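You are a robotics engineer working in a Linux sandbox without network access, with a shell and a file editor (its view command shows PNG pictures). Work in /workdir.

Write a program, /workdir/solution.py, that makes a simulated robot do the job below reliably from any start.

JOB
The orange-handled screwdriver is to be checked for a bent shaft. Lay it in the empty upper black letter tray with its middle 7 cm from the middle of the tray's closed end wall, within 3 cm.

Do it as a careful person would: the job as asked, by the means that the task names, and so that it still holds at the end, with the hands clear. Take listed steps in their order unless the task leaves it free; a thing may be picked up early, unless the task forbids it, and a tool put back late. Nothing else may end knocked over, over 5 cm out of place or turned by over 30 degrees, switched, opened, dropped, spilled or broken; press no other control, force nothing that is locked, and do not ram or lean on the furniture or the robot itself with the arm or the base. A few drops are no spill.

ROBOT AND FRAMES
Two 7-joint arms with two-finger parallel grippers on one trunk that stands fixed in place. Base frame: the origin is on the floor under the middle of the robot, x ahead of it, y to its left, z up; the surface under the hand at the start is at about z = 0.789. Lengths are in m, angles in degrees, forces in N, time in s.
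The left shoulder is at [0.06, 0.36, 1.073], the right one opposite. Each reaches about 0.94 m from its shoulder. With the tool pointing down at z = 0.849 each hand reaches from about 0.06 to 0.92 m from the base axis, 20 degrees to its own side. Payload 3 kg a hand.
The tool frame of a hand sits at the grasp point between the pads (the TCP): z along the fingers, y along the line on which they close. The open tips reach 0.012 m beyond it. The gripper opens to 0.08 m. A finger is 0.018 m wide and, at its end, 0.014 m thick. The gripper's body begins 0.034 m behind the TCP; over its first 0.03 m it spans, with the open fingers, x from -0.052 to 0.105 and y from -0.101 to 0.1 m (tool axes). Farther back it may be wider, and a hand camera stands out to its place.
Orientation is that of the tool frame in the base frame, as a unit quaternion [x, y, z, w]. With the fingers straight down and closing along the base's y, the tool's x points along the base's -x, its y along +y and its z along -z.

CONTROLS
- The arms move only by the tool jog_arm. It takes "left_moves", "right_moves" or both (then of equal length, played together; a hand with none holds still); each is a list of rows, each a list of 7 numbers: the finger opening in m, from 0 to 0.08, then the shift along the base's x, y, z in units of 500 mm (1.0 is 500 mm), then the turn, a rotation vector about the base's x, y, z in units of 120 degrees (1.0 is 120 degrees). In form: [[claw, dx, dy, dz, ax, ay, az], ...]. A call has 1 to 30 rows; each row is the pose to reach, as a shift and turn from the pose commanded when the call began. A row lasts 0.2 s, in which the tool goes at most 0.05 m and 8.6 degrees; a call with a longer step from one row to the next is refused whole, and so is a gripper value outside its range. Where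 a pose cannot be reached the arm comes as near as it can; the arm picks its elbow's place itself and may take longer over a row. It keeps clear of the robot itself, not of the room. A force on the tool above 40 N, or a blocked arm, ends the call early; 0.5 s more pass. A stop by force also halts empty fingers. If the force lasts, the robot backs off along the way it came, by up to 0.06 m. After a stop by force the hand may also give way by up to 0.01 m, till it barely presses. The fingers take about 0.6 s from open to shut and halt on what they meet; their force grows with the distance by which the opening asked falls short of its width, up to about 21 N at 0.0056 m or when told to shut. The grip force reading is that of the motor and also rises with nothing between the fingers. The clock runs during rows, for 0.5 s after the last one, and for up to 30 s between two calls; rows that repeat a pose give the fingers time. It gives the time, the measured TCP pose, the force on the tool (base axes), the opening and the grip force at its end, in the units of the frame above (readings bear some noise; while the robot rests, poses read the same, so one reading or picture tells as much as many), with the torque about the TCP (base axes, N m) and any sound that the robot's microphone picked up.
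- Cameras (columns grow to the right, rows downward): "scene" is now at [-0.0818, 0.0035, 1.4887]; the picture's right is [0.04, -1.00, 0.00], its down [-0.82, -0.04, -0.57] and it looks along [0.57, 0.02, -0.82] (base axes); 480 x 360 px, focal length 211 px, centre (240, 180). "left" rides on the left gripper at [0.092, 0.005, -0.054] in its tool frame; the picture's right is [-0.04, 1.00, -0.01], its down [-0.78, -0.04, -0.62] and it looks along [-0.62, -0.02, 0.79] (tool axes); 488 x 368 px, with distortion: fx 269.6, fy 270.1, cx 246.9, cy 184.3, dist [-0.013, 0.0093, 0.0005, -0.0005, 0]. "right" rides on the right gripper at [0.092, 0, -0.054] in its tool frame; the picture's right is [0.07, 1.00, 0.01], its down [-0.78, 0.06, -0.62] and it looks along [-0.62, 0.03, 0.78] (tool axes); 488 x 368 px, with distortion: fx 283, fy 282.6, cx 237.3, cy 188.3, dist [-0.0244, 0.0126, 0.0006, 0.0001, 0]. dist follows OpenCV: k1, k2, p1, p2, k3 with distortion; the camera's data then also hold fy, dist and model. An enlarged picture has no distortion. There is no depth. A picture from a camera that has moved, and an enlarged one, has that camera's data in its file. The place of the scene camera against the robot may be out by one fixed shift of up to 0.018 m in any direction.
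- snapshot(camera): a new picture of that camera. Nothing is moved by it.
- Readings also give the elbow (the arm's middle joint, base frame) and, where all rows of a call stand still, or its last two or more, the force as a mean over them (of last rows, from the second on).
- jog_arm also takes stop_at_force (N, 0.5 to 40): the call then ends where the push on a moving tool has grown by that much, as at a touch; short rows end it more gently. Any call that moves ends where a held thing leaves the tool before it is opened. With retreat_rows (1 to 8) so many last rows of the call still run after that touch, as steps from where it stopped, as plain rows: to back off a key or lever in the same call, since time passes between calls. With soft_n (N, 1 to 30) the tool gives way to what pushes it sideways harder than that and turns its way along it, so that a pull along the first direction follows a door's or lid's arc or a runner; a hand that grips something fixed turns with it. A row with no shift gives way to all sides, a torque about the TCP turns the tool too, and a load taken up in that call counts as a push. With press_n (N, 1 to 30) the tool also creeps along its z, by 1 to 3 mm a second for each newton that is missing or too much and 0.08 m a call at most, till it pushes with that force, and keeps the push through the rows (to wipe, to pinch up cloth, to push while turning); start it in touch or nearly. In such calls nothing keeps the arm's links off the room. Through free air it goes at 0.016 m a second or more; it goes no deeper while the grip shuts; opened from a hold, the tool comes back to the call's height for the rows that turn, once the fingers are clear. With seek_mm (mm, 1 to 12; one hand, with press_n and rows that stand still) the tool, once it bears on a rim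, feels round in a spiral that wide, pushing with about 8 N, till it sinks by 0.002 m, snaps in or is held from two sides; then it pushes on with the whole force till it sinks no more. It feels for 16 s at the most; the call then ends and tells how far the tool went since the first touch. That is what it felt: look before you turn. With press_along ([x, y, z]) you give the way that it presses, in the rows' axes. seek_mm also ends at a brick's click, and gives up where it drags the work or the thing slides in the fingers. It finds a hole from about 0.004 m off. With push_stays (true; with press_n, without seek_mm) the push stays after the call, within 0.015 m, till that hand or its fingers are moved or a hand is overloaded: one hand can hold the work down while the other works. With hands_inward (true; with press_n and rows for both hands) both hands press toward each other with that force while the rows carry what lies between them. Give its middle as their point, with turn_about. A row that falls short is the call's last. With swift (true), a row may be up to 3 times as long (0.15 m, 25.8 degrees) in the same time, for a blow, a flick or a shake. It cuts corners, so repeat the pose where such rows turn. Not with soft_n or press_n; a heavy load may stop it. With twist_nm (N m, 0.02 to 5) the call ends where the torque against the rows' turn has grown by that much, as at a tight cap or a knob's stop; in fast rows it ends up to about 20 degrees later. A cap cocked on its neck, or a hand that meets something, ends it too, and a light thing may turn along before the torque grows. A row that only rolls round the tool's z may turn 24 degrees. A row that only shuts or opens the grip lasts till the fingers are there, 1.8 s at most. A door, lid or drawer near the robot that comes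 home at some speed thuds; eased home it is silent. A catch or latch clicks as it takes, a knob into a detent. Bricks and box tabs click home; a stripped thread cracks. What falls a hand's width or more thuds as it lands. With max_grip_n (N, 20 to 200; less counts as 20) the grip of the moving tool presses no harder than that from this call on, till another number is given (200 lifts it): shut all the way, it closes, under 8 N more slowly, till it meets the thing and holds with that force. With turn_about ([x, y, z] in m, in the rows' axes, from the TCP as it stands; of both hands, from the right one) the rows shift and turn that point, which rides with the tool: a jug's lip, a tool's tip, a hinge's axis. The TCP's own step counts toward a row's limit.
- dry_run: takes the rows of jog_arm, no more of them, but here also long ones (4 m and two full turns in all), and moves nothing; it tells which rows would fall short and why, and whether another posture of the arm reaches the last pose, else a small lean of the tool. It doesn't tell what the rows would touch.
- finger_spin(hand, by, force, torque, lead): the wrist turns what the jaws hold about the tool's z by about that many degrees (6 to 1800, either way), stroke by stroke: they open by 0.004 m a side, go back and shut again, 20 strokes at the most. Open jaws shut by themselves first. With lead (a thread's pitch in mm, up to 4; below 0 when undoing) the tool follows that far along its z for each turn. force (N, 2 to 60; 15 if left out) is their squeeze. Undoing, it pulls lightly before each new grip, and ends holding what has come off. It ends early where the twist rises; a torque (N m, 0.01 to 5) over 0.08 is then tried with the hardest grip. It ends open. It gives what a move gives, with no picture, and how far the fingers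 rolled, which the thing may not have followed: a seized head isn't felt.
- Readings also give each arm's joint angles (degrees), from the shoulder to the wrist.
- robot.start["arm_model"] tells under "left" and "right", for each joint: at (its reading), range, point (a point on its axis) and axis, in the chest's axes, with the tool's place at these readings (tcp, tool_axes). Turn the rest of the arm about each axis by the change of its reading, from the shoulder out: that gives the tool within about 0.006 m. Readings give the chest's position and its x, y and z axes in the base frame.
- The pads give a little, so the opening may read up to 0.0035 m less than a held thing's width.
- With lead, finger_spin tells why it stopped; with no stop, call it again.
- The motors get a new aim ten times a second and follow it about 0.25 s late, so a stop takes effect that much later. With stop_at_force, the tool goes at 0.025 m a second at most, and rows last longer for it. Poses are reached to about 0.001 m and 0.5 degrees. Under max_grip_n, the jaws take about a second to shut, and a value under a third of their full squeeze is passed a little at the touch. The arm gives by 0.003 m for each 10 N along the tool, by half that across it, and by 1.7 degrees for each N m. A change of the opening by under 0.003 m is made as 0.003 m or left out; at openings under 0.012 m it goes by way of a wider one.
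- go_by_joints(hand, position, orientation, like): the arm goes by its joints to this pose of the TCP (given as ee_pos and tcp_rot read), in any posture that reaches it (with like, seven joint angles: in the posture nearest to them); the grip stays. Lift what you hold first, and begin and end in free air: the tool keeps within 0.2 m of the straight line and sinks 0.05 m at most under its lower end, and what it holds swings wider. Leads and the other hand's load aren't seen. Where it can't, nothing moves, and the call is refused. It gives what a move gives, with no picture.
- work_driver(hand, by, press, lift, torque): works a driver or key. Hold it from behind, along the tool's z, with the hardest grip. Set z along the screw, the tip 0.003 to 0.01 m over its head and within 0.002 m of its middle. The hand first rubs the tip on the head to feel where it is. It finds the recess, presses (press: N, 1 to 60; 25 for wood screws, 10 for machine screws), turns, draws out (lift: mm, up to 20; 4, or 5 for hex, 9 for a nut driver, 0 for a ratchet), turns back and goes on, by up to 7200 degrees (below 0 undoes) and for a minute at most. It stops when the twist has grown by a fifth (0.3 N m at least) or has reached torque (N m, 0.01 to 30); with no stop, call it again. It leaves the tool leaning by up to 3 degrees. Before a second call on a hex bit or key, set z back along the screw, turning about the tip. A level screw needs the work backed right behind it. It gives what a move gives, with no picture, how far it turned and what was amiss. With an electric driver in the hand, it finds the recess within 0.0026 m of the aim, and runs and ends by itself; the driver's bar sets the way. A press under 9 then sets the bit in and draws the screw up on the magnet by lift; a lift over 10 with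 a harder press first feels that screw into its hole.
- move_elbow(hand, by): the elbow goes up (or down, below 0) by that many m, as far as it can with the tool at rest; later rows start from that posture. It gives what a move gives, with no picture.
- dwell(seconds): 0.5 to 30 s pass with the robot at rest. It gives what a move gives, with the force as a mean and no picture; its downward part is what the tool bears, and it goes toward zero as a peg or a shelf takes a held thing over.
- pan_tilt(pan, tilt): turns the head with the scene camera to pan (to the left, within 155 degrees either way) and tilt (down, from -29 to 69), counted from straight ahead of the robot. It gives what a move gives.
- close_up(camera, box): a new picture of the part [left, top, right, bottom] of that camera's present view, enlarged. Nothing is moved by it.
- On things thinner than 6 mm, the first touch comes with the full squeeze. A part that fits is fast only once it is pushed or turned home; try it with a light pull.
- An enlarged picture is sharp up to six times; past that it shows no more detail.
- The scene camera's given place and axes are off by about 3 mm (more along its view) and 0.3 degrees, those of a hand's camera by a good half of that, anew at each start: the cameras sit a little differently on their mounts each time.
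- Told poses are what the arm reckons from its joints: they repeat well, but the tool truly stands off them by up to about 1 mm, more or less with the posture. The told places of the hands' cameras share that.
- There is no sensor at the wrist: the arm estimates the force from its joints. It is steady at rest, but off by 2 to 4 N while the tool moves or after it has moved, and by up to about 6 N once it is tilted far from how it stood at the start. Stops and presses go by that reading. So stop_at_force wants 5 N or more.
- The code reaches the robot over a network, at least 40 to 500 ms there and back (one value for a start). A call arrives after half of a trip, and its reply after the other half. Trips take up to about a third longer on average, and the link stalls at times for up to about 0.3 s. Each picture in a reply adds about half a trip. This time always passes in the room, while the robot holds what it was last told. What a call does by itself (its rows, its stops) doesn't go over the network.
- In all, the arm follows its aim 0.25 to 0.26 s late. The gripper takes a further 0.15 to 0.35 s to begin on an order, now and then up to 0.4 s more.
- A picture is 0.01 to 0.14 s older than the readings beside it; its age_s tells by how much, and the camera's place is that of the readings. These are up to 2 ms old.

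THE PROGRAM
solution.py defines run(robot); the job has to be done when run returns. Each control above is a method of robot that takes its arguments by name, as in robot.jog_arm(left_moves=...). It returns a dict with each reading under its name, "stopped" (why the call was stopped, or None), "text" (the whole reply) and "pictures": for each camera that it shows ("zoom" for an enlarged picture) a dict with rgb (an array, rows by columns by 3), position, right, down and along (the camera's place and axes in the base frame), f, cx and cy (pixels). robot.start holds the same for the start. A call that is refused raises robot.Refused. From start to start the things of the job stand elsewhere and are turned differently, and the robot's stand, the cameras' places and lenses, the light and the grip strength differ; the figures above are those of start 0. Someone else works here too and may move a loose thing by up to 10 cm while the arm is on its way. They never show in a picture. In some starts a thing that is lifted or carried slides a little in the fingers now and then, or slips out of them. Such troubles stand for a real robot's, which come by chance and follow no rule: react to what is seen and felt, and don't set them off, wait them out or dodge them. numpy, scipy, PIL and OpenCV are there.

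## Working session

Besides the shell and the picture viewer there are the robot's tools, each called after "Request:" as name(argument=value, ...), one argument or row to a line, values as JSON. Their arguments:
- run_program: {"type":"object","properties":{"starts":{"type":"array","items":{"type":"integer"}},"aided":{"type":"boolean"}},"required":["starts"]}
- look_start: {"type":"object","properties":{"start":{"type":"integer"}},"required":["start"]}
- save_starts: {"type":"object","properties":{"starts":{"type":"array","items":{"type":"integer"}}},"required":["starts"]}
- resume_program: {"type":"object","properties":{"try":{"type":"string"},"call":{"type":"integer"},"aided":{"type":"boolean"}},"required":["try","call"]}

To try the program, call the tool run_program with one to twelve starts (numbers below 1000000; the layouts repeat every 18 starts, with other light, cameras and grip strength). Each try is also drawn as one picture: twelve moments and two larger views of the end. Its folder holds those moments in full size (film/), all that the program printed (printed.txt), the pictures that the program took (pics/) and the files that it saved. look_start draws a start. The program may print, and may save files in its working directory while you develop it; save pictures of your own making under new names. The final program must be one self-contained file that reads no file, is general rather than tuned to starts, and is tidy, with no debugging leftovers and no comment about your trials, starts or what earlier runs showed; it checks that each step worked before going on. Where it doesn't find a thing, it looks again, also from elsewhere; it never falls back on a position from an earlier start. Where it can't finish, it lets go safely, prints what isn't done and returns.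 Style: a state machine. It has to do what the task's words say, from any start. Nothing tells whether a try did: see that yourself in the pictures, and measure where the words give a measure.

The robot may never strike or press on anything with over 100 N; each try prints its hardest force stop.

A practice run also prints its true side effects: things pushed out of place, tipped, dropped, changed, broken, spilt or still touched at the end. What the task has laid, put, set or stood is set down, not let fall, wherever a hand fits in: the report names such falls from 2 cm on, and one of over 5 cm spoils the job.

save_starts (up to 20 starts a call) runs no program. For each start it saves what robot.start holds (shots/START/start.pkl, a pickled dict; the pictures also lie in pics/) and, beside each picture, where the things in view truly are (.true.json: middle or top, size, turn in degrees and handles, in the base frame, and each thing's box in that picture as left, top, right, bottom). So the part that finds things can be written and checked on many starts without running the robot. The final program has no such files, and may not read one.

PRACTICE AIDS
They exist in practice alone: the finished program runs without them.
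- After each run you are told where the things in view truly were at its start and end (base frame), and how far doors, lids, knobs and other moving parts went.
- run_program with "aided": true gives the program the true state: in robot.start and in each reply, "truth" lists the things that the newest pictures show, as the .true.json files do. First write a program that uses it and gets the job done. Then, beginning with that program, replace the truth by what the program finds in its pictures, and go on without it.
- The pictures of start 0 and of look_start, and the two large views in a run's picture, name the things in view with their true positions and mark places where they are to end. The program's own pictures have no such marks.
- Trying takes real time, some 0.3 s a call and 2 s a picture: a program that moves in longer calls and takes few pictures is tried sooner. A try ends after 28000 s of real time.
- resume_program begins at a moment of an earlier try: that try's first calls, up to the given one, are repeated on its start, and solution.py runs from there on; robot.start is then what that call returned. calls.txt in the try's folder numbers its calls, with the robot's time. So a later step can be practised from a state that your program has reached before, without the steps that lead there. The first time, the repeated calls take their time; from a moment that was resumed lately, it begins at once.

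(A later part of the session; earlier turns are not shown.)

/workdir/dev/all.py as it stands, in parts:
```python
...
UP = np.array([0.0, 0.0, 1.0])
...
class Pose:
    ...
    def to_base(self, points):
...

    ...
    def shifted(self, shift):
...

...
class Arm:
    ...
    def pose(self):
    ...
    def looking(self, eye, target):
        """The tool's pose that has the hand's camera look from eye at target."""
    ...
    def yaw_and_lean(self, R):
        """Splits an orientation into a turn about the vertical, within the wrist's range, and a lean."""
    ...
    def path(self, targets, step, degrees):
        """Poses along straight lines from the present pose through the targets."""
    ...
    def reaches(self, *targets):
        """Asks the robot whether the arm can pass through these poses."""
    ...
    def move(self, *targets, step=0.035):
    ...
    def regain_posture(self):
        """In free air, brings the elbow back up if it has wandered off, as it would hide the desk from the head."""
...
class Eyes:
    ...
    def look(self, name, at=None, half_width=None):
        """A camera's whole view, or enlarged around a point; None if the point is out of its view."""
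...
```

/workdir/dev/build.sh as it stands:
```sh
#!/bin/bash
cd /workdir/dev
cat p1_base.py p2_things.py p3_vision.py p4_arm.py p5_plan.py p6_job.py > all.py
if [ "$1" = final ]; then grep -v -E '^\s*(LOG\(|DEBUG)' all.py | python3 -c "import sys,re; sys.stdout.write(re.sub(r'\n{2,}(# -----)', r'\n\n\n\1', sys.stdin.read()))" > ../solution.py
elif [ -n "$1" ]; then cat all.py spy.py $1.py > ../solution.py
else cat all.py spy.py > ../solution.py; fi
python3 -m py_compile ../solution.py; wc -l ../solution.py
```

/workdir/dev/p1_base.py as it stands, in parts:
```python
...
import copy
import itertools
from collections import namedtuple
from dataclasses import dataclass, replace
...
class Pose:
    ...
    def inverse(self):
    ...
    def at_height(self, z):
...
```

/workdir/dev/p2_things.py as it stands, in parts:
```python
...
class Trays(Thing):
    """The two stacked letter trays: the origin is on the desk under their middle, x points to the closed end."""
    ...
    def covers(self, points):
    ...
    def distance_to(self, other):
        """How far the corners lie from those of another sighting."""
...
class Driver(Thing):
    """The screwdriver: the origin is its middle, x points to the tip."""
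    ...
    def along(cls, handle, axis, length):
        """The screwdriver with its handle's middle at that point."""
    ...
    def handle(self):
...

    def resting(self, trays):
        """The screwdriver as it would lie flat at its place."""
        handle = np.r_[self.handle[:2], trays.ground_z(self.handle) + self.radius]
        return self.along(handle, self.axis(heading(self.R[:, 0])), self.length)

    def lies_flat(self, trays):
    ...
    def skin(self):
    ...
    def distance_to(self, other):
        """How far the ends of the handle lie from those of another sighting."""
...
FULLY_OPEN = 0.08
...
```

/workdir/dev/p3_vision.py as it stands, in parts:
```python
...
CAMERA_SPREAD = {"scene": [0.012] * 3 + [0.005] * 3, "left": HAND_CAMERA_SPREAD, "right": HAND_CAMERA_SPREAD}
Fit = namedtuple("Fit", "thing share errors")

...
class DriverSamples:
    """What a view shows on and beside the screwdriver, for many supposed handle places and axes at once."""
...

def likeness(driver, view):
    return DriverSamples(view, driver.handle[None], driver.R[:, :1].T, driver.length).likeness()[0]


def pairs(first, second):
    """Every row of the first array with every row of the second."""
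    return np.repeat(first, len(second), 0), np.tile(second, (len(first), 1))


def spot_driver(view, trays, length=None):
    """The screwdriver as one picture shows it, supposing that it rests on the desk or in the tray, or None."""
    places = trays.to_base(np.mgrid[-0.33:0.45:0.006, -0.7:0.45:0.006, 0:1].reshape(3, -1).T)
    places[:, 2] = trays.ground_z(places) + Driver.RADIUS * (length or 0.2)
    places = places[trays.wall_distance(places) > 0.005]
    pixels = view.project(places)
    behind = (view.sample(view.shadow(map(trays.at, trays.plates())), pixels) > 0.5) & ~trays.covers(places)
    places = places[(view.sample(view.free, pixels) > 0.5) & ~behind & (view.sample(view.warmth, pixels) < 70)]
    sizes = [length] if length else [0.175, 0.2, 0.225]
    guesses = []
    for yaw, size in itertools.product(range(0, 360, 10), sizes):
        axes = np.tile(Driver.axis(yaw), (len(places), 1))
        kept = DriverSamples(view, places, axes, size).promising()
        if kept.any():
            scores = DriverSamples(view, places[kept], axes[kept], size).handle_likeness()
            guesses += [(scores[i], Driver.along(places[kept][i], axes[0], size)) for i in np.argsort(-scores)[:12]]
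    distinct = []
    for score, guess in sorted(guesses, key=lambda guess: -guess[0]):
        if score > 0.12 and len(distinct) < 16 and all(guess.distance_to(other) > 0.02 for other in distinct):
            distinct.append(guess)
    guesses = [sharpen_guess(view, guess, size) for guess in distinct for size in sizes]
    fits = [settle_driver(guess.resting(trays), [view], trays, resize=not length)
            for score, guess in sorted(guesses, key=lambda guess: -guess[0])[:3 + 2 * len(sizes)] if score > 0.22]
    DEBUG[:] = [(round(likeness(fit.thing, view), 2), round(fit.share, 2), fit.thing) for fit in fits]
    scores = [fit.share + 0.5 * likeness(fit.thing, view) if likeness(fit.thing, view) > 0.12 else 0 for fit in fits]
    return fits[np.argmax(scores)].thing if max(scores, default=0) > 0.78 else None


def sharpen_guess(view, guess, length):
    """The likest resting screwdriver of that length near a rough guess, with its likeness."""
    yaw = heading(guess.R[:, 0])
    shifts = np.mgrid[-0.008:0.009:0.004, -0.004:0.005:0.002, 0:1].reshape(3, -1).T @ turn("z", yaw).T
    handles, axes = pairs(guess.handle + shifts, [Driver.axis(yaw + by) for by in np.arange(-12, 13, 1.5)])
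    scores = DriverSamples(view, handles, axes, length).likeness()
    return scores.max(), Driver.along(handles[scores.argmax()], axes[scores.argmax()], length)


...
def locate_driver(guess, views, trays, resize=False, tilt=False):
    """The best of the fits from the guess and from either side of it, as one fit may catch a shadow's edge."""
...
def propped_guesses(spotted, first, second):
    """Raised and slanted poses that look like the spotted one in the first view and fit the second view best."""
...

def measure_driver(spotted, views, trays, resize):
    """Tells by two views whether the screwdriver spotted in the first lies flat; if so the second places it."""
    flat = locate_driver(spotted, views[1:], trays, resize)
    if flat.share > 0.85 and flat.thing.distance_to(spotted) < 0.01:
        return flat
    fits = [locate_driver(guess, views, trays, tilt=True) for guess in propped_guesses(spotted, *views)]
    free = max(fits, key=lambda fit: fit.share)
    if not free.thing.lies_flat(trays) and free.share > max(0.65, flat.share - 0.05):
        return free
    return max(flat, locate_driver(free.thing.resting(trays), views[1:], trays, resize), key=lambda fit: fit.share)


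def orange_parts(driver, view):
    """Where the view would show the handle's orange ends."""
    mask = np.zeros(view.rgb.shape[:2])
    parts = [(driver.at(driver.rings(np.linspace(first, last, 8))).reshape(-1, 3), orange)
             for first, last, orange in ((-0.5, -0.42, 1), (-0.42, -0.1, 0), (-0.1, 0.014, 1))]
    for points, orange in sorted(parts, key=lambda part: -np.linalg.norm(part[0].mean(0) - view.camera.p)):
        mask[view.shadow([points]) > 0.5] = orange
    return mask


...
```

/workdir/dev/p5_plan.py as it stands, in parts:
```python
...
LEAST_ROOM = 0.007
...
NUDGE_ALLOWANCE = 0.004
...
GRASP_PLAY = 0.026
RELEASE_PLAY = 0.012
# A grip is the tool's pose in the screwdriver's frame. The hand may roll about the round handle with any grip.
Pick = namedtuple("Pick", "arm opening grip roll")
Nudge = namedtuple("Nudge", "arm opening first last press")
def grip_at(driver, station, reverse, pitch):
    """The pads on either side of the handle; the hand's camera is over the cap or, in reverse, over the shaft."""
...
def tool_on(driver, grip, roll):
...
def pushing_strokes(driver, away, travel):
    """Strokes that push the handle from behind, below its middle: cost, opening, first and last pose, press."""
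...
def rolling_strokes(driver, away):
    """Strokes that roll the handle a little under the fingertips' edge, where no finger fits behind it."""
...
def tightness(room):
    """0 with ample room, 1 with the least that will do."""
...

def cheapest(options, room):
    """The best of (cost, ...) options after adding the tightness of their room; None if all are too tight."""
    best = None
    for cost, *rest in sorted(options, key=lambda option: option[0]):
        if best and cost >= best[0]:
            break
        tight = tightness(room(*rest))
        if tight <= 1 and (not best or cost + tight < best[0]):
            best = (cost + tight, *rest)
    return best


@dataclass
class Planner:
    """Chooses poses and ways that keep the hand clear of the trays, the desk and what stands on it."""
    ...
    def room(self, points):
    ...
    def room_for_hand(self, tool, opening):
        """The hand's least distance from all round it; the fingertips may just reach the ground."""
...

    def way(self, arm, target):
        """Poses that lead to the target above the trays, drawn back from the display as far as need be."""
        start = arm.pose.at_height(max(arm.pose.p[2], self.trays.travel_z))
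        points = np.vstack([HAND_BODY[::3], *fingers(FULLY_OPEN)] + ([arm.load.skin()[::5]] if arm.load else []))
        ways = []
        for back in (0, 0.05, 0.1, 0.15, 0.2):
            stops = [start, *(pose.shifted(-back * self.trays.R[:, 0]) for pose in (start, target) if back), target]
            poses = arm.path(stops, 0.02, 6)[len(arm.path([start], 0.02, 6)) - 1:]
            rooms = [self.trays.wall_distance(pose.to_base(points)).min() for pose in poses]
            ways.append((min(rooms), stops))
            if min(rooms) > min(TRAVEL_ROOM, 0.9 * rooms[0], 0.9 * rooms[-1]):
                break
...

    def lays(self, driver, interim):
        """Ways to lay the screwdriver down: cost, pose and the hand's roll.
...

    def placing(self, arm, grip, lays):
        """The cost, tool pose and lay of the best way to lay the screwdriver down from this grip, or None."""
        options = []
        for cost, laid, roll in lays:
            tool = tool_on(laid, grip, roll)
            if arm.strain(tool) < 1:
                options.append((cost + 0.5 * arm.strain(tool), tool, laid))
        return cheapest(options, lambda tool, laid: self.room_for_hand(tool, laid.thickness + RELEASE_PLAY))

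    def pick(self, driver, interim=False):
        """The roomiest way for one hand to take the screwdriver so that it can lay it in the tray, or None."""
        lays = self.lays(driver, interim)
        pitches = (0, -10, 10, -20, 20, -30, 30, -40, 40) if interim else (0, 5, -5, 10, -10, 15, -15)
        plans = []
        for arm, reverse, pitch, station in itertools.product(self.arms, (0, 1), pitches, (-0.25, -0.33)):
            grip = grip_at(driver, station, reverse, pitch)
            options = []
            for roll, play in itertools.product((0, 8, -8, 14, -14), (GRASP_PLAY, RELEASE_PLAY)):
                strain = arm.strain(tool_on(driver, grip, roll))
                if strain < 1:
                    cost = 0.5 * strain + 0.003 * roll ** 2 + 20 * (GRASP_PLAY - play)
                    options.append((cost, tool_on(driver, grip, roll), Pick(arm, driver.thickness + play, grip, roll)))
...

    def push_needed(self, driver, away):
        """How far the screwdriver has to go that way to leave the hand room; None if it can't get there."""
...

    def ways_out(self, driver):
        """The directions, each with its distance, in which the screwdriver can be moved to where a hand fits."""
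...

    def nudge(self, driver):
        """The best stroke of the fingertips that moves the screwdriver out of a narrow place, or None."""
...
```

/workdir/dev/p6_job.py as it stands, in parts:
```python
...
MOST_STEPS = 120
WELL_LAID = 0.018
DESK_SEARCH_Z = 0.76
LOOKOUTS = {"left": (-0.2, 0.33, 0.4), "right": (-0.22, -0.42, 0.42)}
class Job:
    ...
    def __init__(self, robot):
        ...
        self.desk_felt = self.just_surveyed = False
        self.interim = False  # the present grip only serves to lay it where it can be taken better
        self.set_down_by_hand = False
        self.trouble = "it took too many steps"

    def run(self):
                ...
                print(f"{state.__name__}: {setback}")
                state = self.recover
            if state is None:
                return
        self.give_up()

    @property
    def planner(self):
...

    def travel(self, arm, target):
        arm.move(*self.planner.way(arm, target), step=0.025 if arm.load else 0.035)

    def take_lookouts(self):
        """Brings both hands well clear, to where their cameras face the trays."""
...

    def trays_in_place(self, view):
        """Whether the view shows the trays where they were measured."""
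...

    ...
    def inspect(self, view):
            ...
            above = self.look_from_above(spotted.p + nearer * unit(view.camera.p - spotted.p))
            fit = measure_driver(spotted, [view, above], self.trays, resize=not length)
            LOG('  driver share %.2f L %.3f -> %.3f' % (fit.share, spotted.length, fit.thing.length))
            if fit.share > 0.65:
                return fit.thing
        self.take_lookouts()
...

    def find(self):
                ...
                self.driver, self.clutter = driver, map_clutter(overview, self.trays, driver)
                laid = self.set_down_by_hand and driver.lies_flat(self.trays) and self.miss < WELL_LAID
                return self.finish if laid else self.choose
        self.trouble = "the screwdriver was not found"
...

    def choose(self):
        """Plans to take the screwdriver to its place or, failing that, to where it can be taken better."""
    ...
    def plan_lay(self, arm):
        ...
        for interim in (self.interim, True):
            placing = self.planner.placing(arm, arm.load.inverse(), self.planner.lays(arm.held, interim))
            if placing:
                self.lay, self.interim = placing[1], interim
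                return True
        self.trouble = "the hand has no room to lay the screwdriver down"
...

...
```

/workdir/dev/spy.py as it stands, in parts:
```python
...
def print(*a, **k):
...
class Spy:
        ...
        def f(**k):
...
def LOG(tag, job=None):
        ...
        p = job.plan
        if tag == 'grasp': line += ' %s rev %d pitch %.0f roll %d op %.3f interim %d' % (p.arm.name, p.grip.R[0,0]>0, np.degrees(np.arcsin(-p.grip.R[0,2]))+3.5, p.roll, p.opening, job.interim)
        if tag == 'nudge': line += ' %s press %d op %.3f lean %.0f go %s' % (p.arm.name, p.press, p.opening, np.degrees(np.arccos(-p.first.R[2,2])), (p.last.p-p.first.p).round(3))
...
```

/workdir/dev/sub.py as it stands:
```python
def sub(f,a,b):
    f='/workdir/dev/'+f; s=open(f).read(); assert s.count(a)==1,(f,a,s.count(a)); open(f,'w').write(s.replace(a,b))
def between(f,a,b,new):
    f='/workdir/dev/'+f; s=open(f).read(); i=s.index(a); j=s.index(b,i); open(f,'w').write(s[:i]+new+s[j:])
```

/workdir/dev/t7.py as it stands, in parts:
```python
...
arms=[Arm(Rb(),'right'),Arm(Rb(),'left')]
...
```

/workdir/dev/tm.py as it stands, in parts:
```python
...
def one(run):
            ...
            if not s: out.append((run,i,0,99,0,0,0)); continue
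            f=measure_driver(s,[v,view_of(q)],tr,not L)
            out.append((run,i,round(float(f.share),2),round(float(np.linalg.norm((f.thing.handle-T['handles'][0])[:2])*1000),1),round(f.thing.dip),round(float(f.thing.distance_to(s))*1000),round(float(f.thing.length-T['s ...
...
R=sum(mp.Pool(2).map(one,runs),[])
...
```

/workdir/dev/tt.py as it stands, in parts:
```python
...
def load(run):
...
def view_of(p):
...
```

View /workdir/dev/a.png

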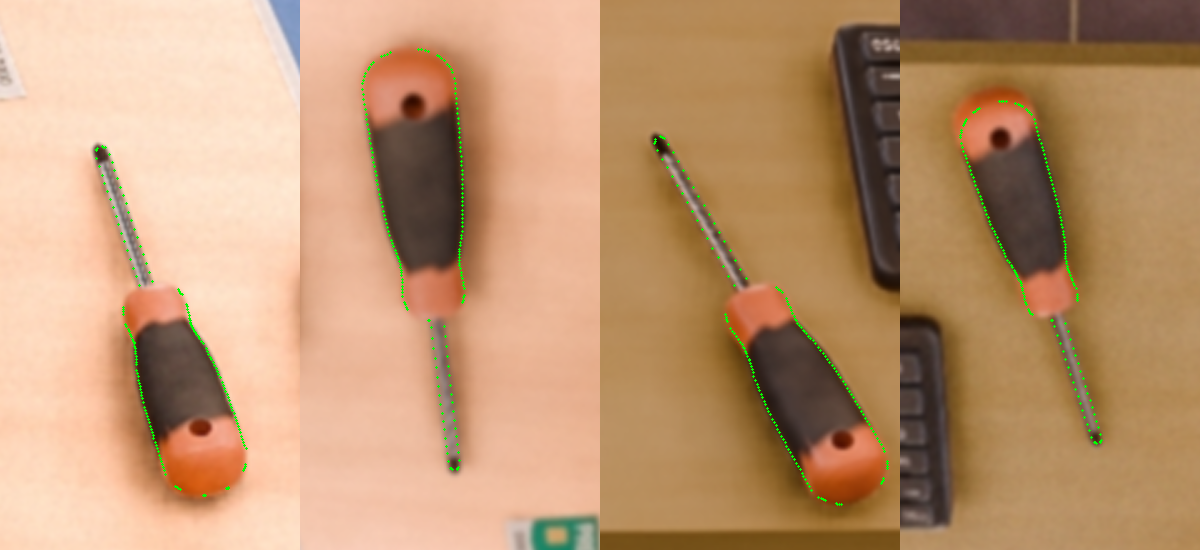

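```bash
cd /workdir/dev; cat > /tmp/e.py <<'EOF'
import sys; sys.path.insert(0,'/workdir/dev')
from sub import *
sub('p1_base.py','import itertools\n','import heapq\nimport itertools\n')
between('p3_vision.py','def measure_driver(spotted','def orange_parts','''def measure_length(spotted, view, trays):
    """The spotted screwdriver with the greater of its length and that in the view; glints make it look shorter."""
    guesses = [Driver.along(spotted.handle, spotted.R[:, 0], scale * spotted.length) for scale in (1, 1.1, 0.9)]
    fits = [locate_driver(guess.resting(trays), [view], trays, resize=True) for guess in guesses]
    length = max(fits, key=lambda fit: merit(fit, view)).thing.length
    return Driver.along(spotted.handle, spotted.R[:, 0], np.clip(spotted.length, length, 1.04 * length)).resting(trays)


def measure_driver(spotted, views, trays):
    """Tells by two views whether the screwdriver spotted in the first lies flat; if so the second places it."""
    flat = locate_driver(spotted, views[1:], trays)
    if flat.share > 0.85 and flat.thing.distance_to(spotted) < 0.01:
        return flat
    fits = [locate_driver(guess, views, trays, tilt=True) for guess in propped_guesses(spotted, *views)]
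    free = max(fits, key=lambda fit: fit.share)
    if not free.thing.lies_flat(trays) and free.share > max(0.65, flat.share - 0.05):
        return free
    return max(flat, locate_driver(free.thing.resting(trays), views[1:], trays), key=lambda fit: fit.share)


''')
between('p3_vision.py','    scores = [fit.share + 0.5','def sharpen_guess','''    best = max(fits, key=lambda fit: merit(fit, view), default=None)
    return best.thing if best and merit(best, view) > LEAST_MERIT else None


''')
between('p3_vision.py','def likeness(driver, view):','def pairs','''def merit(fit, view):
    """How well both the outline and the colours of a fitted screwdriver agree with the view."""
    driver = fit.thing
    likeness = DriverSamples(view, driver.handle[None], driver.R[:, :1].T, driver.length).likeness()[0]
    return fit.share + 0.5 * likeness if likeness > 0.12 else fit.share / 2


''')
sub('p3_vision.py','round(likeness(fit.thing, view), 2)','round(2 * (merit(fit, view) - fit.share), 2)')
sub('p3_vision.py','Fit = namedtuple','LEAST_MERIT = 0.78\nFit = namedtuple')
sub('p6_job.py','''            fit = measure_driver(spotted, [view, above], self.trays, resize=not length)
''','''            guess = spotted if length else measure_length(spotted, above, self.trays)
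            fit = measure_driver(guess, [view, above], self.trays)
''')
sub('p6_job.py','''            if fit.share > 0.65:
                return fit.thing''','''            if fit.share > 0.65 or merit(fit, above) > LEAST_MERIT:
                return fit.thing''')
between('p5_plan.py','def cheapest','@dataclass','''def ranked(options, room):
    """Yields those (cost, ...) options that have room, the best first, with their tightness added to the cost."""
    queue = [(cost, index, False, rest) for index, (cost, *rest) in enumerate(options)]
    heapq.heapify(queue)
    while queue:
        cost, index, rated, rest = heapq.heappop(queue)
        if rated:
            yield cost, *rest
        elif (tight := tightness(room(*rest))) <= 1:
            heapq.heappush(queue, (cost + tight, index, True, rest))


''')
sub('p5_plan.py','''    def way(self''','''    def over(self, tool):
        return tool.at_height(max(tool.p[2], self.trays.travel_z))

    def strain(self, arm, tool):
        return max(arm.strain(tool), arm.strain(self.over(tool)) - 0.25)

    def way(self''')
sub('p5_plan.py','        start = arm.pose.at_height(max(arm.pose.p[2], self.trays.travel_z))','        start = self.over(arm.pose)')
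between('p5_plan.py','    def placing','    def pick','''    def placings(self, arm, grip, lays):
        """Yields cost, tool pose and lay for the ways to lay the screwdriver down from this grip, the best first."""
        options = []
        for cost, laid, roll in lays:
            tool = tool_on(laid, grip, roll)
            if (strain := self.strain(arm, tool)) < 1:
                options.append((cost + 0.5 * strain, tool, laid))
        return ranked(options, lambda tool, laid: self.room_for_hand(tool, laid.thickness + RELEASE_PLAY))

    def placing(self, arm, grip, lays, by_way_of=()):
        """The best tool pose for laying the screwdriver down that the robot says it reaches, or None."""
        tools = (tool for _, tool, _ in itertools.islice(self.placings(arm, grip, lays), 2 if by_way_of else None))
        return next((tool for tool in tools if arm.reaches(*by_way_of, self.over(tool), tool)), None)

''')
between('p5_plan.py','            options = []\n            for roll, play','    def push_needed','''            options = []
            for roll, play in itertools.product((0, 8, -8, 14, -14), (GRASP_PLAY, RELEASE_PLAY)):
                tool = tool_on(driver, grip, roll)
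                if (strain := self.strain(arm, tool)) < 1:
                    cost = 0.5 * strain + 0.003 * roll ** 2 + 20 * (GRASP_PLAY - play)
                    options.append((cost, tool, Pick(arm, driver.thickness + play, grip, roll)))
            taking = next(ranked(options, lambda tool, pick: self.room_for_hand(tool, pick.opening)), None)
            laying = taking and next(self.placings(arm, grip, lays), None)
            if laying:
                swing = abs(arm.yaw_and_lean(taking[1].R)[0] - arm.yaw_and_lean(laying[1].R)[0])
                cost = (taking[0] + laying[0] + 0.01 * abs(pitch) + 0.002 * swing + 0.15 * reverse
                        + 6 * abs(station + 0.25) + 0.5 * self.arms.index(arm))
                plans.append((cost, taking[1], taking[2]))
        for _, tool, pick in sorted(plans, key=lambda plan: plan[0])[:24]:
            if self.placing(pick.arm, pick.grip, lays, by_way_of=(self.over(tool), tool, self.over(tool))):
                return pick
        return None

''')
s=open('p5_plan.py').read(); i=s.index('    def nudge(self, driver)')
open('p5_plan.py','w').write(s[:i]+'''    def room_for_nudge(self, nudge):
        return NUDGE_ALLOWANCE + min(self.room_for_hand(tool, nudge.opening) for tool in (nudge.first, nudge.last))

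    def nudge(self, driver):
        """The best stroke of the fingertips that moves the screwdriver out of a narrow place, or None."""
        options = []
        for away, travel in self.ways_out(driver):
            strokes = [*pushing_strokes(driver, away, travel), *rolling_strokes(driver, away)]
            for cost, opening, first, last, press in strokes:
                for arm in self.arms:
                    if max(self.strain(arm, first), self.strain(arm, last)) < 1:
                        options.append((cost + self.arms.index(arm), Nudge(arm, opening, first, last, press)))
        for _, nudge in itertools.islice(ranked(options, self.room_for_nudge), 20):
            if nudge.arm.reaches(self.over(nudge.first), nudge.first, nudge.last):
                return nudge
        return None
''')
sub('p6_job.py','''            placing = self.planner.placing(arm, arm.load.inverse(), self.planner.lays(arm.held, interim))
            if placing:
                self.lay, self.interim = placing[1], interim
''','''            self.lay = self.planner.placing(arm, arm.load.inverse(), self.planner.lays(arm.held, interim))
            if self.lay:
                self.interim = interim
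''')
EOF
python3 /tmp/e.py; ./build.sh; sed -i 's/f=measure_driver(s,\[v,view_of(q)\],tr,not L)/f=measure_driver(s if L else measure_length(s,view_of(q),tr),[v,view_of(q)],tr)/; s/round(float(f.thing.length-T\[.size.\]\[0\])\*1000)/0 if L else round(float(f.thing.length-T["size"][0])*1000)/' tm.py; python3 tm.py '01[345678]'; python3 t9.py 300
```

```text
1414 ../solution.py
149
low share [('015_start25', 22, 0, 99, 0, 0, 0), ('015_start31', 22, 0.72, 1.6, 3, 2, 0), ('017_start2007', 20, 0.73, 2.3, 3, 5, 0), ('015_start41', 17, 0.8, 3.5, 3, 4, 0), ('017_start2011', 12, 0.8, 2.1, 3, 2, 0), ('017_start2001', 16, 0.82, 2.4, 3, 2, 0)]
err [('015_start25', 22, 0, 99, 0, 0, 0), ('015_start31', 5, 0.97, 5.6, 3, 4, -12), ('017_start2005', 12, 0.89, 5.5, 3, 5, 0), ('015_start40', 19, 0.97, 4.8, 3, 2, 0), ('016_start53', 18, 0.96, 4.8, 3, 4, 0), ('018_start2004', 14, 0.94, 4.4, 3, 4, 0)]
propped [('015_start25', 11, 0.98, 2.4, 27, 204, 0), ('015_start25', 13, 0.96, 2.3, 28, 203, 0), ('015_start25', 15, 0.94, 2.2, 28, 205, 0), ('015_start25', 17, 0.97, 2.8, 27, 203, 0), ('015_start25', 22, 0, 99, 0, 0, 0)]
dist [6, 6, 6, 6, 7, 7, 8, 9, 11, 12, 203, 203, 204, 205] len [-12, -3, -1, 0, 1, 2, 3, 4, 9]
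233 17 out [ 0.217 -0.192] yaw 16 wall 0.064 kb 0.215 base [ 0.87 -0.02] ways 2
275 5 in [0.121 0.061] yaw -84 wall 0.028 kb 0.432 base [0.73 0.18] ways 2
Counter({(False, 'pick'): 164, (False, 'nudge'): 46, (True, 'pick'): 46, (False, 'roll'): 26, (True, 'roll'): 8, (True, 'nudge'): 5, (False, 'interim'): 3, (False, 'NONE'): 1, (True, 'NONE'): 1}) 2.322226212000004
```

```bash
cd /workdir/dev; cat > tl.py <<'EOF'
exec(open('/workdir/dev/tt.py').read().split("if __name__")[0])
import glob,multiprocessing as mp
def one(run):
    P=load(run); p,q=P[5],P[6]; v=view_of(p); w=view_of(q); tr=Trays(*p['state'][0]); T=q['truth']['cross screwdriver']['size'][0]
    s=spot_driver(v,tr)
    fits=[locate_driver(Driver.along(s.handle,s.R[:,0],k*s.length).resting(tr),[w],tr,True) for k in (1,1.1,.9)]
    return run,round(float(s.length-T)*1000),[(round(float(f.thing.length-T)*1000),round(float(f.share),2),round(float(merit(f,w)),2)) for f in fits]
runs=[r.split('/')[-2] for r in sorted(glob.glob('/workdir/runs/%s*/pics.pkl'%sys.argv[1]))]
R=mp.Pool(2).map(one,runs)
print('spot',[r[1] for r in R]); print('hand1',[r[2][0][0] for r in R]); print('median',[int(np.median([x[0] for x in r[2]])) for r in R])
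for r in R:
    if abs(r[1])>4 or max(abs(x[0]) for x in r[2])>6: print(r)
EOF
python3 tl.py '01[1345678]'
```

```text
spot [-1, -1, 1, 0, 1, 0, 4, -1, 1, -1, 0, 0, 0, -1, 0, 1, -1, 9, 0, 2, -1, 0, 0, -4, 4, -1, -1, 0, 1, 1, 1, 0, 0, -1, 3, -3, 2, -1, 0, 0, 1, 0, 0, 3]
hand1 [1, -1, 0, -1, -1, -2, -1, -2, -1, -3, 4, -2, -1, -2, -2, 0, -3, -1, -1, -1, -2, -5, 1, -2, 1, -2, -2, -4, 0, 0, 0, -2, 1, -1, 1, -5, 2, -2, 1, -3, -1, 0, -1, 1]
median [1, -2, 0, -1, -1, -2, -1, -2, -1, -3, 4, -2, -1, -1, -2, 0, -4, -1, -2, -2, -2, -5, 1, -2, 1, -3, -2, -4, 0, 0, 0, -2, 1, -1, 1, -5, 2, -2, 0, -4, -2, -1, -2, 1]
('013_start52', 1, [(-1, 0.96, 1.3), (-1, 0.96, 1.3), (-24, 0.94, 1.17)])
('013_start8', 0, [(4, 0.94, 1.19), (12, 0.81, 1.14), (2, 0.94, 1.19)])
('015_start25', -1, [(-3, 0.99, 1.28), (-4, 0.99, 1.28), (-8, 0.98, 1.23)])
('015_start26', 9, [(-1, 0.99, 1.23), (-1, 0.98, 1.22), (0, 1.0, 1.24)])
('015_start31', 0, [(-1, 0.92, 1.23), (-2, 0.92, 1.23), (-20, 0.96, 1.28)])
('017_start2009', 0, [(-3, 0.99, 1.28), (-4, 0.98, 1.27), (-8, 0.99, 1.31)])
('017_start2010', 1, [(-1, 0.96, 1.25), (-2, 0.96, 1.24), (-7, 0.98, 1.17)])
('017_start2012', 0, [(-1, 0.92, 1.13), (-2, 0.94, 1.14), (-27, 0.94, 1.08)])
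```

```bash
cd /workdir/dev; cat > /tmp/e.py <<'EOF'
import sys; sys.path.insert(0,'/workdir/dev')
from sub import *
between('p3_vision.py','def measure_length','def measure_driver','''def measure_length(spotted, view, trays):
    """The spotted screwdriver with its length checked in a closer view; glints tend to make it look shorter."""
    guesses = [spotted.resized(scale * spotted.length).resting(trays) for scale in (0.92, 1, 1.1)]
    length = np.median([locate_driver(guess, [view], trays, resize=True).thing.length for guess in guesses])
    return spotted.resized(np.clip(spotted.length, length, 1.025 * length)).resting(trays)


''')
sub('p2_things.py','''    def resting(self, trays):''','''    def resized(self, length):
        return self.along(self.handle, self.R[:, 0], length)

    def resting(self, trays):''')
EOF
python3 /tmp/e.py; ./build.sh; sed -n '/def choose/,$p' p6_job.py
```

```text
1416 ../solution.py
    def choose(self):
        """Plans to take the screwdriver to its place or, failing that, to where it can be taken better."""
        for planner in (self.planner, replace(self.planner, clutter=None)):
            self.plan = planner.pick(self.driver) or planner.nudge(self.driver)
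            self.interim = self.plan is None
            if self.interim:
                self.plan = planner.pick(self.driver, interim=True)
            if self.plan:
                return self.nudge if isinstance(self.plan, Nudge) else self.grasp
        self.trouble = "no hand can get at the screwdriver"
        return self.give_up

    def nudge(self):
        """Moves the screwdriver with the fingertips toward a place where the hand fits round it."""
        arm, arm.opening, first, last, press = self.plan
        above = first.shifted(0.01 * UP if press else -0.04 * first.R[:, 2])
        self.travel(arm, above.shifted(-0.02 * first.R[:, 2]).at_height(self.trays.travel_z))
        arm.creep(above)
        self.driver_in_place(arm)
        if press:
            arm.feel(first.shifted(-0.008 * UP), step=0.0015)
        else:
            arm.feel(first)
        if np.linalg.norm(arm.pose.p - first.p) > 0.012:
            raise Setback("the fingers met something before they were at the handle")
        last = last.shifted((arm.pose.p[2] - first.p[2]) * UP)
        LOG('  touch dz %.4f' % (arm.pose.p[2] - first.p[2]))
        if press:
            arm.wipe(last, press)
        else:
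            arm.feel(last, step=0.004, force=10)
        arm.move(arm.pose.shifted(0.03 * UP), step=0.01)
        return self.find

    def grasp(self):
        """Comes down on the handle, makes sure from close by that it is still there, and shuts the fingers on it."""
        arm, arm.opening, grip, roll = self.plan
        above = tool_on(self.driver, grip, roll).shifted(0.045 * UP)
        self.travel(arm, above.at_height(max(above.p[2], self.trays.travel_z)))
        arm.creep(above)
        seen = self.driver_in_place(arm)
        tool = tool_on(seen, grip, roll)
        arm.creep(tool.shifted(-0.028 * tool.R[:, 2]))
        if arm.feel(tool, step=0.004) and np.linalg.norm(arm.pose.p - tool.p) > 0.004:
            raise Setback("the fingers met something before they were round the handle")
        arm.set_fingers(0)
        LOG('  width %.4f of %.4f' % (arm.width, self.driver.thickness))
        if not 0.7 < arm.width / seen.thickness < 1.25:
            arm.set_fingers(self.plan.opening)
            raise Setback("the fingers did not shut on the handle")
        arm.load = seen.placed(grip.inverse())
        self.set_down_by_hand = False
        LOG('  gripped', self.eyes.look(arm.name) and None)
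        return self.carry

    def plan_lay(self, arm):
        """Chooses where the hand goes to lay down what it holds; returns whether there is such a place."""
        for interim in (self.interim, True):
            self.lay = self.planner.placing(arm, arm.load.inverse(), self.planner.lays(arm.held, interim))
            if self.lay:
                self.interim = interim
                return True
        self.trouble = "the hand has no room to lay the screwdriver down"
        return False

    def carry(self):
        """Lifts the screwdriver and brings it over its place; allows for a slide in the fingers or moved trays."""
        arm, high = self.carrier, self.trays.travel_z
        arm.move(arm.pose.at_height(max(arm.pose.p[2], high)), step=0.02)
        if not self.plan_lay(arm):
            return self.give_up
        self.travel(arm, self.lay.at_height(high))
        seen = measure_slide(arm.held, self.eyes.look(arm.name))
        if seen.distance_to(arm.held) > 0.005:
            arm.load = seen.placed(arm.pose.inverse() @ seen)
            return self.carry
        other = next(other for other in self.arms if other is not arm)
        return self.set_down if self.trays_in_place(self.eyes.look(other.name)) else self.survey

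    def set_down(self):
        """Lowers the screwdriver till it is felt to bear, and lets go."""
        arm = self.carrier
        if not arm.feel(self.lay.shifted(0.008 * UP)) and not arm.feel(self.lay.shifted(-0.008 * UP), 0.001, 6):
            raise Setback("the screwdriver met no ground")
        LOG('  dz %.4f' % (arm.pose.p[2] - self.lay.p[2]))
        if arm.pose.p[2] - self.lay.p[2] > (0.03 if self.interim else 0.015):
            self.interim = True
            raise Setback("the screwdriver met something above its place")
        self.let_go(arm)
        self.set_down_by_hand = True
        return self.find

    def let_go(self, arm):
        self.driver, arm.load = arm.held, None
        arm.move(arm.pose.shifted(0.001 * UP))
        arm.set_fingers(self.driver.thickness + RELEASE_PLAY)
        arm.move(arm.pose.shifted(-0.03 * arm.pose.R[:, 2]), step=0.01)

    def recover(self):
        """Goes on from what is known after a step that did not work."""
        if not self.desk_felt:
            return self.survey
        return self.carry if self.carrier else self.find

    def finish(self):
        self.take_lookouts()
        print(f"Done: the screwdriver lies in the upper tray, {100 * self.miss:.1f} cm from the place asked for.")

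    def give_up(self):
        """Puts back what is held, brings the hands clear and says what is not done."""
        arm = self.carrier
        if arm:
            back = tool_on(self.driver, arm.load.inverse(), self.plan.roll)
            with contextlib.suppress(*self.setbacks):
                self.travel(arm, back.at_height(self.trays.travel_z))
            with contextlib.suppress(*self.setbacks):
                if arm.load and arm.feel(arm.pose.at_height(self.trays.desk_z), step=0.003):
                    self.let_go(arm)
        if self.trays:
            with contextlib.suppress(*self.setbacks):
                self.take_lookouts()
        print(f"Not done: the screwdriver is not laid at its place in the upper tray, as {self.trouble}.")


def run(robot):
    Job(robot).run()
```

```bash
cd /workdir/dev; cat > /tmp/e.py <<'EOF'
import sys; sys.path.insert(0,'/workdir/dev')
from sub import *
sub('p5_plan.py','''Pick = namedtuple("Pick", "arm opening grip roll")''','''# An interim pick only serves to lay the screwdriver where it can be taken better.
Pick = namedtuple("Pick", "arm opening grip roll interim")''')
sub('p5_plan.py','Pick(arm, driver.thickness + play, grip, roll)','Pick(arm, driver.thickness + play, grip, roll, interim)')
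between('p5_plan.py','    def push_needed','    def ways_out','''    def hand_fits(self, driver):
        """Whether an upright hand has room round the handle."""
        inside = self.trays.covers(driver.handle)
        rolls, play, room = ((8, -8), RELEASE_PLAY, LEAST_ROOM) if inside else ((0,), GRASP_PLAY, 0.011)
        tools = [tool_on(driver, grip_at(driver, Driver.GRIP, reverse, 0), roll)
                 for reverse in (0, 1) for roll in rolls]
        return any(self.room_for_hand(tool, driver.thickness + play) > room for tool in tools)

    def push_needed(self, driver, away):
        """How far the screwdriver has to go that way to leave the hand room; None if it can't get there."""
        inside = self.trays.covers(driver.handle)
        least = min(self.room(driver.skin()), LEAST_ROOM) - 0.002
        for travel in np.arange(0.02, 0.135, 0.01):
            moved = driver.shifted(travel * away)
            if self.room(moved.skin()) < least or self.trays.covers(moved.handle + 0.03 * away) != inside:
                return None
            if self.hand_fits(moved.shifted(-0.01 * away)):
                return travel
        return None

''')
s=open('p5_plan.py').read()
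open('p5_plan.py','w').write(s+'''
    def next_step(self, driver):
        """A pick for the goal or else a nudge or an interim pick that leads toward one; None if there is none."""
        if self.hand_fits(driver):
            return self.pick(driver) or self.pick(driver, interim=True) or self.nudge(driver)
        return self.pick(driver) or self.nudge(driver) or self.pick(driver, interim=True)
''')
between('p6_job.py','    def choose','    def nudge','''    def choose(self):
        """Plans to take the screwdriver to its place or, failing that, to where it can be taken better."""
        self.plan = self.planner.pick(self.driver)
        if not self.plan:
            if self.laid_within(JUST_LAID):
                return self.finish
            self.take_lookouts()
            self.plan = self.planner.next_step(self.driver) or Planner(self.arms, self.trays).next_step(self.driver)
        if not self.plan:
            self.trouble = "no hand can get at the screwdriver"
            return self.give_up
        self.take_lookout(self.other(self.plan.arm))
        return self.nudge if isinstance(self.plan, Nudge) else self.grasp

''')
between('p6_job.py','    def take_lookouts','    def trays_in_place','''    def take_lookout(self, arm):
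        """Brings a hand well clear, to where its camera faces the trays."""
        target = arm.looking(self.trays.to_base(LOOKOUTS[arm.name]), self.trays.p + 0.06 * UP)
        if np.linalg.norm(target.p - arm.pose.p) > 0.03:
            if arm.pose.p[2] < self.trays.travel_z - 0.025:
                arm.move(self.planner.over(arm.pose))
            arm.opening = 0 if arm.load else FULLY_OPEN
            self.travel(arm, target)
            arm.regain_posture()

    def take_lookouts(self):
        for arm in self.arms:
            self.take_lookout(arm)

''')
sub('p6_job.py','''    def travel(self''','''    def laid_within(self, distance):
        return self.set_down_by_hand and self.driver.lies_flat(self.trays) and self.miss < distance

    def other(self, arm):
        return self.arms[1 - self.arms.index(arm)]

    def travel(self''')
sub('p6_job.py','''                laid = self.set_down_by_hand and driver.lies_flat(self.trays) and self.miss < WELL_LAID
                return self.finish if laid else self.choose''','''                return self.finish if self.laid_within(WELL_LAID) else self.choose''')
sub('p6_job.py','WELL_LAID = 0.018\n','WELL_LAID = 0.018  # farther off than this, it is laid again if a hand can take it as it lies\nJUST_LAID = 0.024  # the 3 cm that are allowed, less the error of measuring\n')
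sub('p6_job.py','''        self.interim = False  # the present grip only serves to lay it where it can be taken better
''','')
sub('p6_job.py','arm, arm.opening, grip, roll = self.plan','arm, arm.opening, grip, roll, _ = self.plan')
sub('p6_job.py','above.at_height(max(above.p[2], self.trays.travel_z))','self.planner.over(above)')
sub('p6_job.py','for interim in (self.interim, True):','for interim in (self.plan.interim, True):')
sub('p6_job.py','                self.interim = interim\n','                self.plan = self.plan._replace(interim=interim)\n')
sub('p6_job.py','''        arm, high = self.carrier, self.trays.travel_z
        arm.move(arm.pose.at_height(max(arm.pose.p[2], high)), step=0.02)
''','''        arm = self.carrier
        arm.move(self.planner.over(arm.pose), step=0.02)
''')
sub('p6_job.py','self.lay.at_height(high)','self.planner.over(self.lay)')
sub('p6_job.py','''        other = next(other for other in self.arms if other is not arm)
        return self.set_down if self.trays_in_place(self.eyes.look(other.name))''','''        return self.set_down if self.trays_in_place(self.eyes.look(self.other(arm).name))''')
sub('p6_job.py','''(0.03 if self.interim else 0.015):
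            self.interim = True
''','''(0.03 if self.plan.interim else 0.015):
            self.plan = self.plan._replace(interim=True)
''')
sub('p6_job.py','back.at_height(self.trays.travel_z)','self.planner.over(back)')
sub('p6_job.py','''                state = self.recover
''','''                state = self.recover
            except (ArithmeticError, LookupError, ValueError) as error:
                self.trouble = f"the step {state.__name__} could not be worked out ({error})"
                break
''')
sub('spy.py','job.interim','p.interim')
EOF
python3 /tmp/e.py; cat > lefty.py <<'EOF'

_pick = Planner.pick
def pick(self, driver, interim=False):
    return _pick(self if interim else replace(self, arms=self.arms[1:]), driver, interim)
Planner.pick = pick
EOF
./build.sh lefty; grep -n 'self.interim' p6_job.py
```

```text
1445 ../solution.py
```

Request:
run_program(
  starts=[2013,2014,2022],
  aided=true,
)

```text
start 2013: the program ran to its end; ended at 132 s after 80 calls; force stops 0; side effects: none; picture: runs/019_start2013/film.png
truly, at the start (base frame, m): cross screwdriver middle [0.691, -0.143, 0.749], turned 0.0 degrees; upper letter tray inside top [0.639, 0.047, 0.796], turned -6.0 degrees; upper letter tray middle [0.639, 0.047, 0.822], turned -6.0 degrees; order form middle [0.639, 0.047, 0.738], its own corners [[0.772, -0.07, 0.737], [0.794, 0.133, 0.738], [0.507, 0.164, 0.738], [0.485, -0.039, 0.737]], 100% lying open; lower letter tray middle [0.639, 0.047, 0.763], turned -6.0 degrees; keyboard middle [0.591, -0.52, 0.747], turned -93.0 degrees
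truly, at the end (base frame, m): cross screwdriver middle [0.722, 0.039, 0.811], turned 58.0 degrees; upper letter tray inside top [0.64, 0.046, 0.796], turned -6.0 degrees; upper letter tray middle [0.64, 0.046, 0.822], turned -6.0 degrees

start 2014: the program ran to its end; ended at 164 s after 160 calls; force stops 0; side effects: none; picture: runs/019_start2014/film.png
truly, at the start (base frame, m): cross screwdriver middle [0.869, -0.104, 0.815], turned 6.0 degrees; upper letter tray inside top [0.65, 0.179, 0.865], turned 6.0 degrees; upper letter tray middle [0.65, 0.179, 0.893], turned 6.0 degrees; lower letter tray middle [0.65, 0.179, 0.83], turned 6.0 degrees; order form middle [0.65, 0.179, 0.803], its own corners [[0.815, 0.086, 0.802], [0.792, 0.304, 0.803], [0.485, 0.272, 0.803], [0.507, 0.055, 0.802]], 100% lying open; keyboard middle [0.703, -0.443, 0.813], turned -86.0 degrees; HDMI cable box middle [0.907, 0.223, 0.934], turned 94.0 degrees; prepaid card middle [0.878, 0.007, 0.8], turned 16.0 degrees; HDMI cable box middle [0.937, 0.225, 0.934], turned 94.0 degrees
truly, at the end (base frame, m): cross screwdriver middle [0.737, 0.191, 0.88], turned 60.0 degrees; upper letter tray inside top [0.65, 0.18, 0.865], turned 6.0 degrees; upper letter tray middle [0.65, 0.18, 0.893], turned 6.0 degrees

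start 2022: the program ran to its end; ended at 157 s after 90 calls; force stops 0; side effects: none; picture: runs/019_start2022/film.png
truly, at the start (base frame, m): cross screwdriver middle [0.779, -0.095, 0.809], turned -12.0 degrees; upper letter tray inside top [0.678, 0.139, 0.86], turned -1.0 degrees; upper letter tray middle [0.678, 0.139, 0.888], turned -1.0 degrees; order form middle [0.678, 0.139, 0.798], its own corners [[0.831, 0.028, 0.798], [0.833, 0.245, 0.798], [0.526, 0.249, 0.798], [0.523, 0.032, 0.798]], 100% lying open; lower letter tray middle [0.678, 0.139, 0.826], turned -1.0 degrees; keyboard middle [0.66, -0.482, 0.808], turned -93.0 degrees; prepaid card middle [0.925, -0.045, 0.795], turned 44.0 degrees
truly, at the end (base frame, m): cross screwdriver middle [0.768, 0.139, 0.874], turned 63.0 degrees; upper letter tray inside top [0.678, 0.139, 0.86], turned -1.0 degrees; upper letter tray middle [0.678, 0.139, 0.888], turned -1.0 degrees
```

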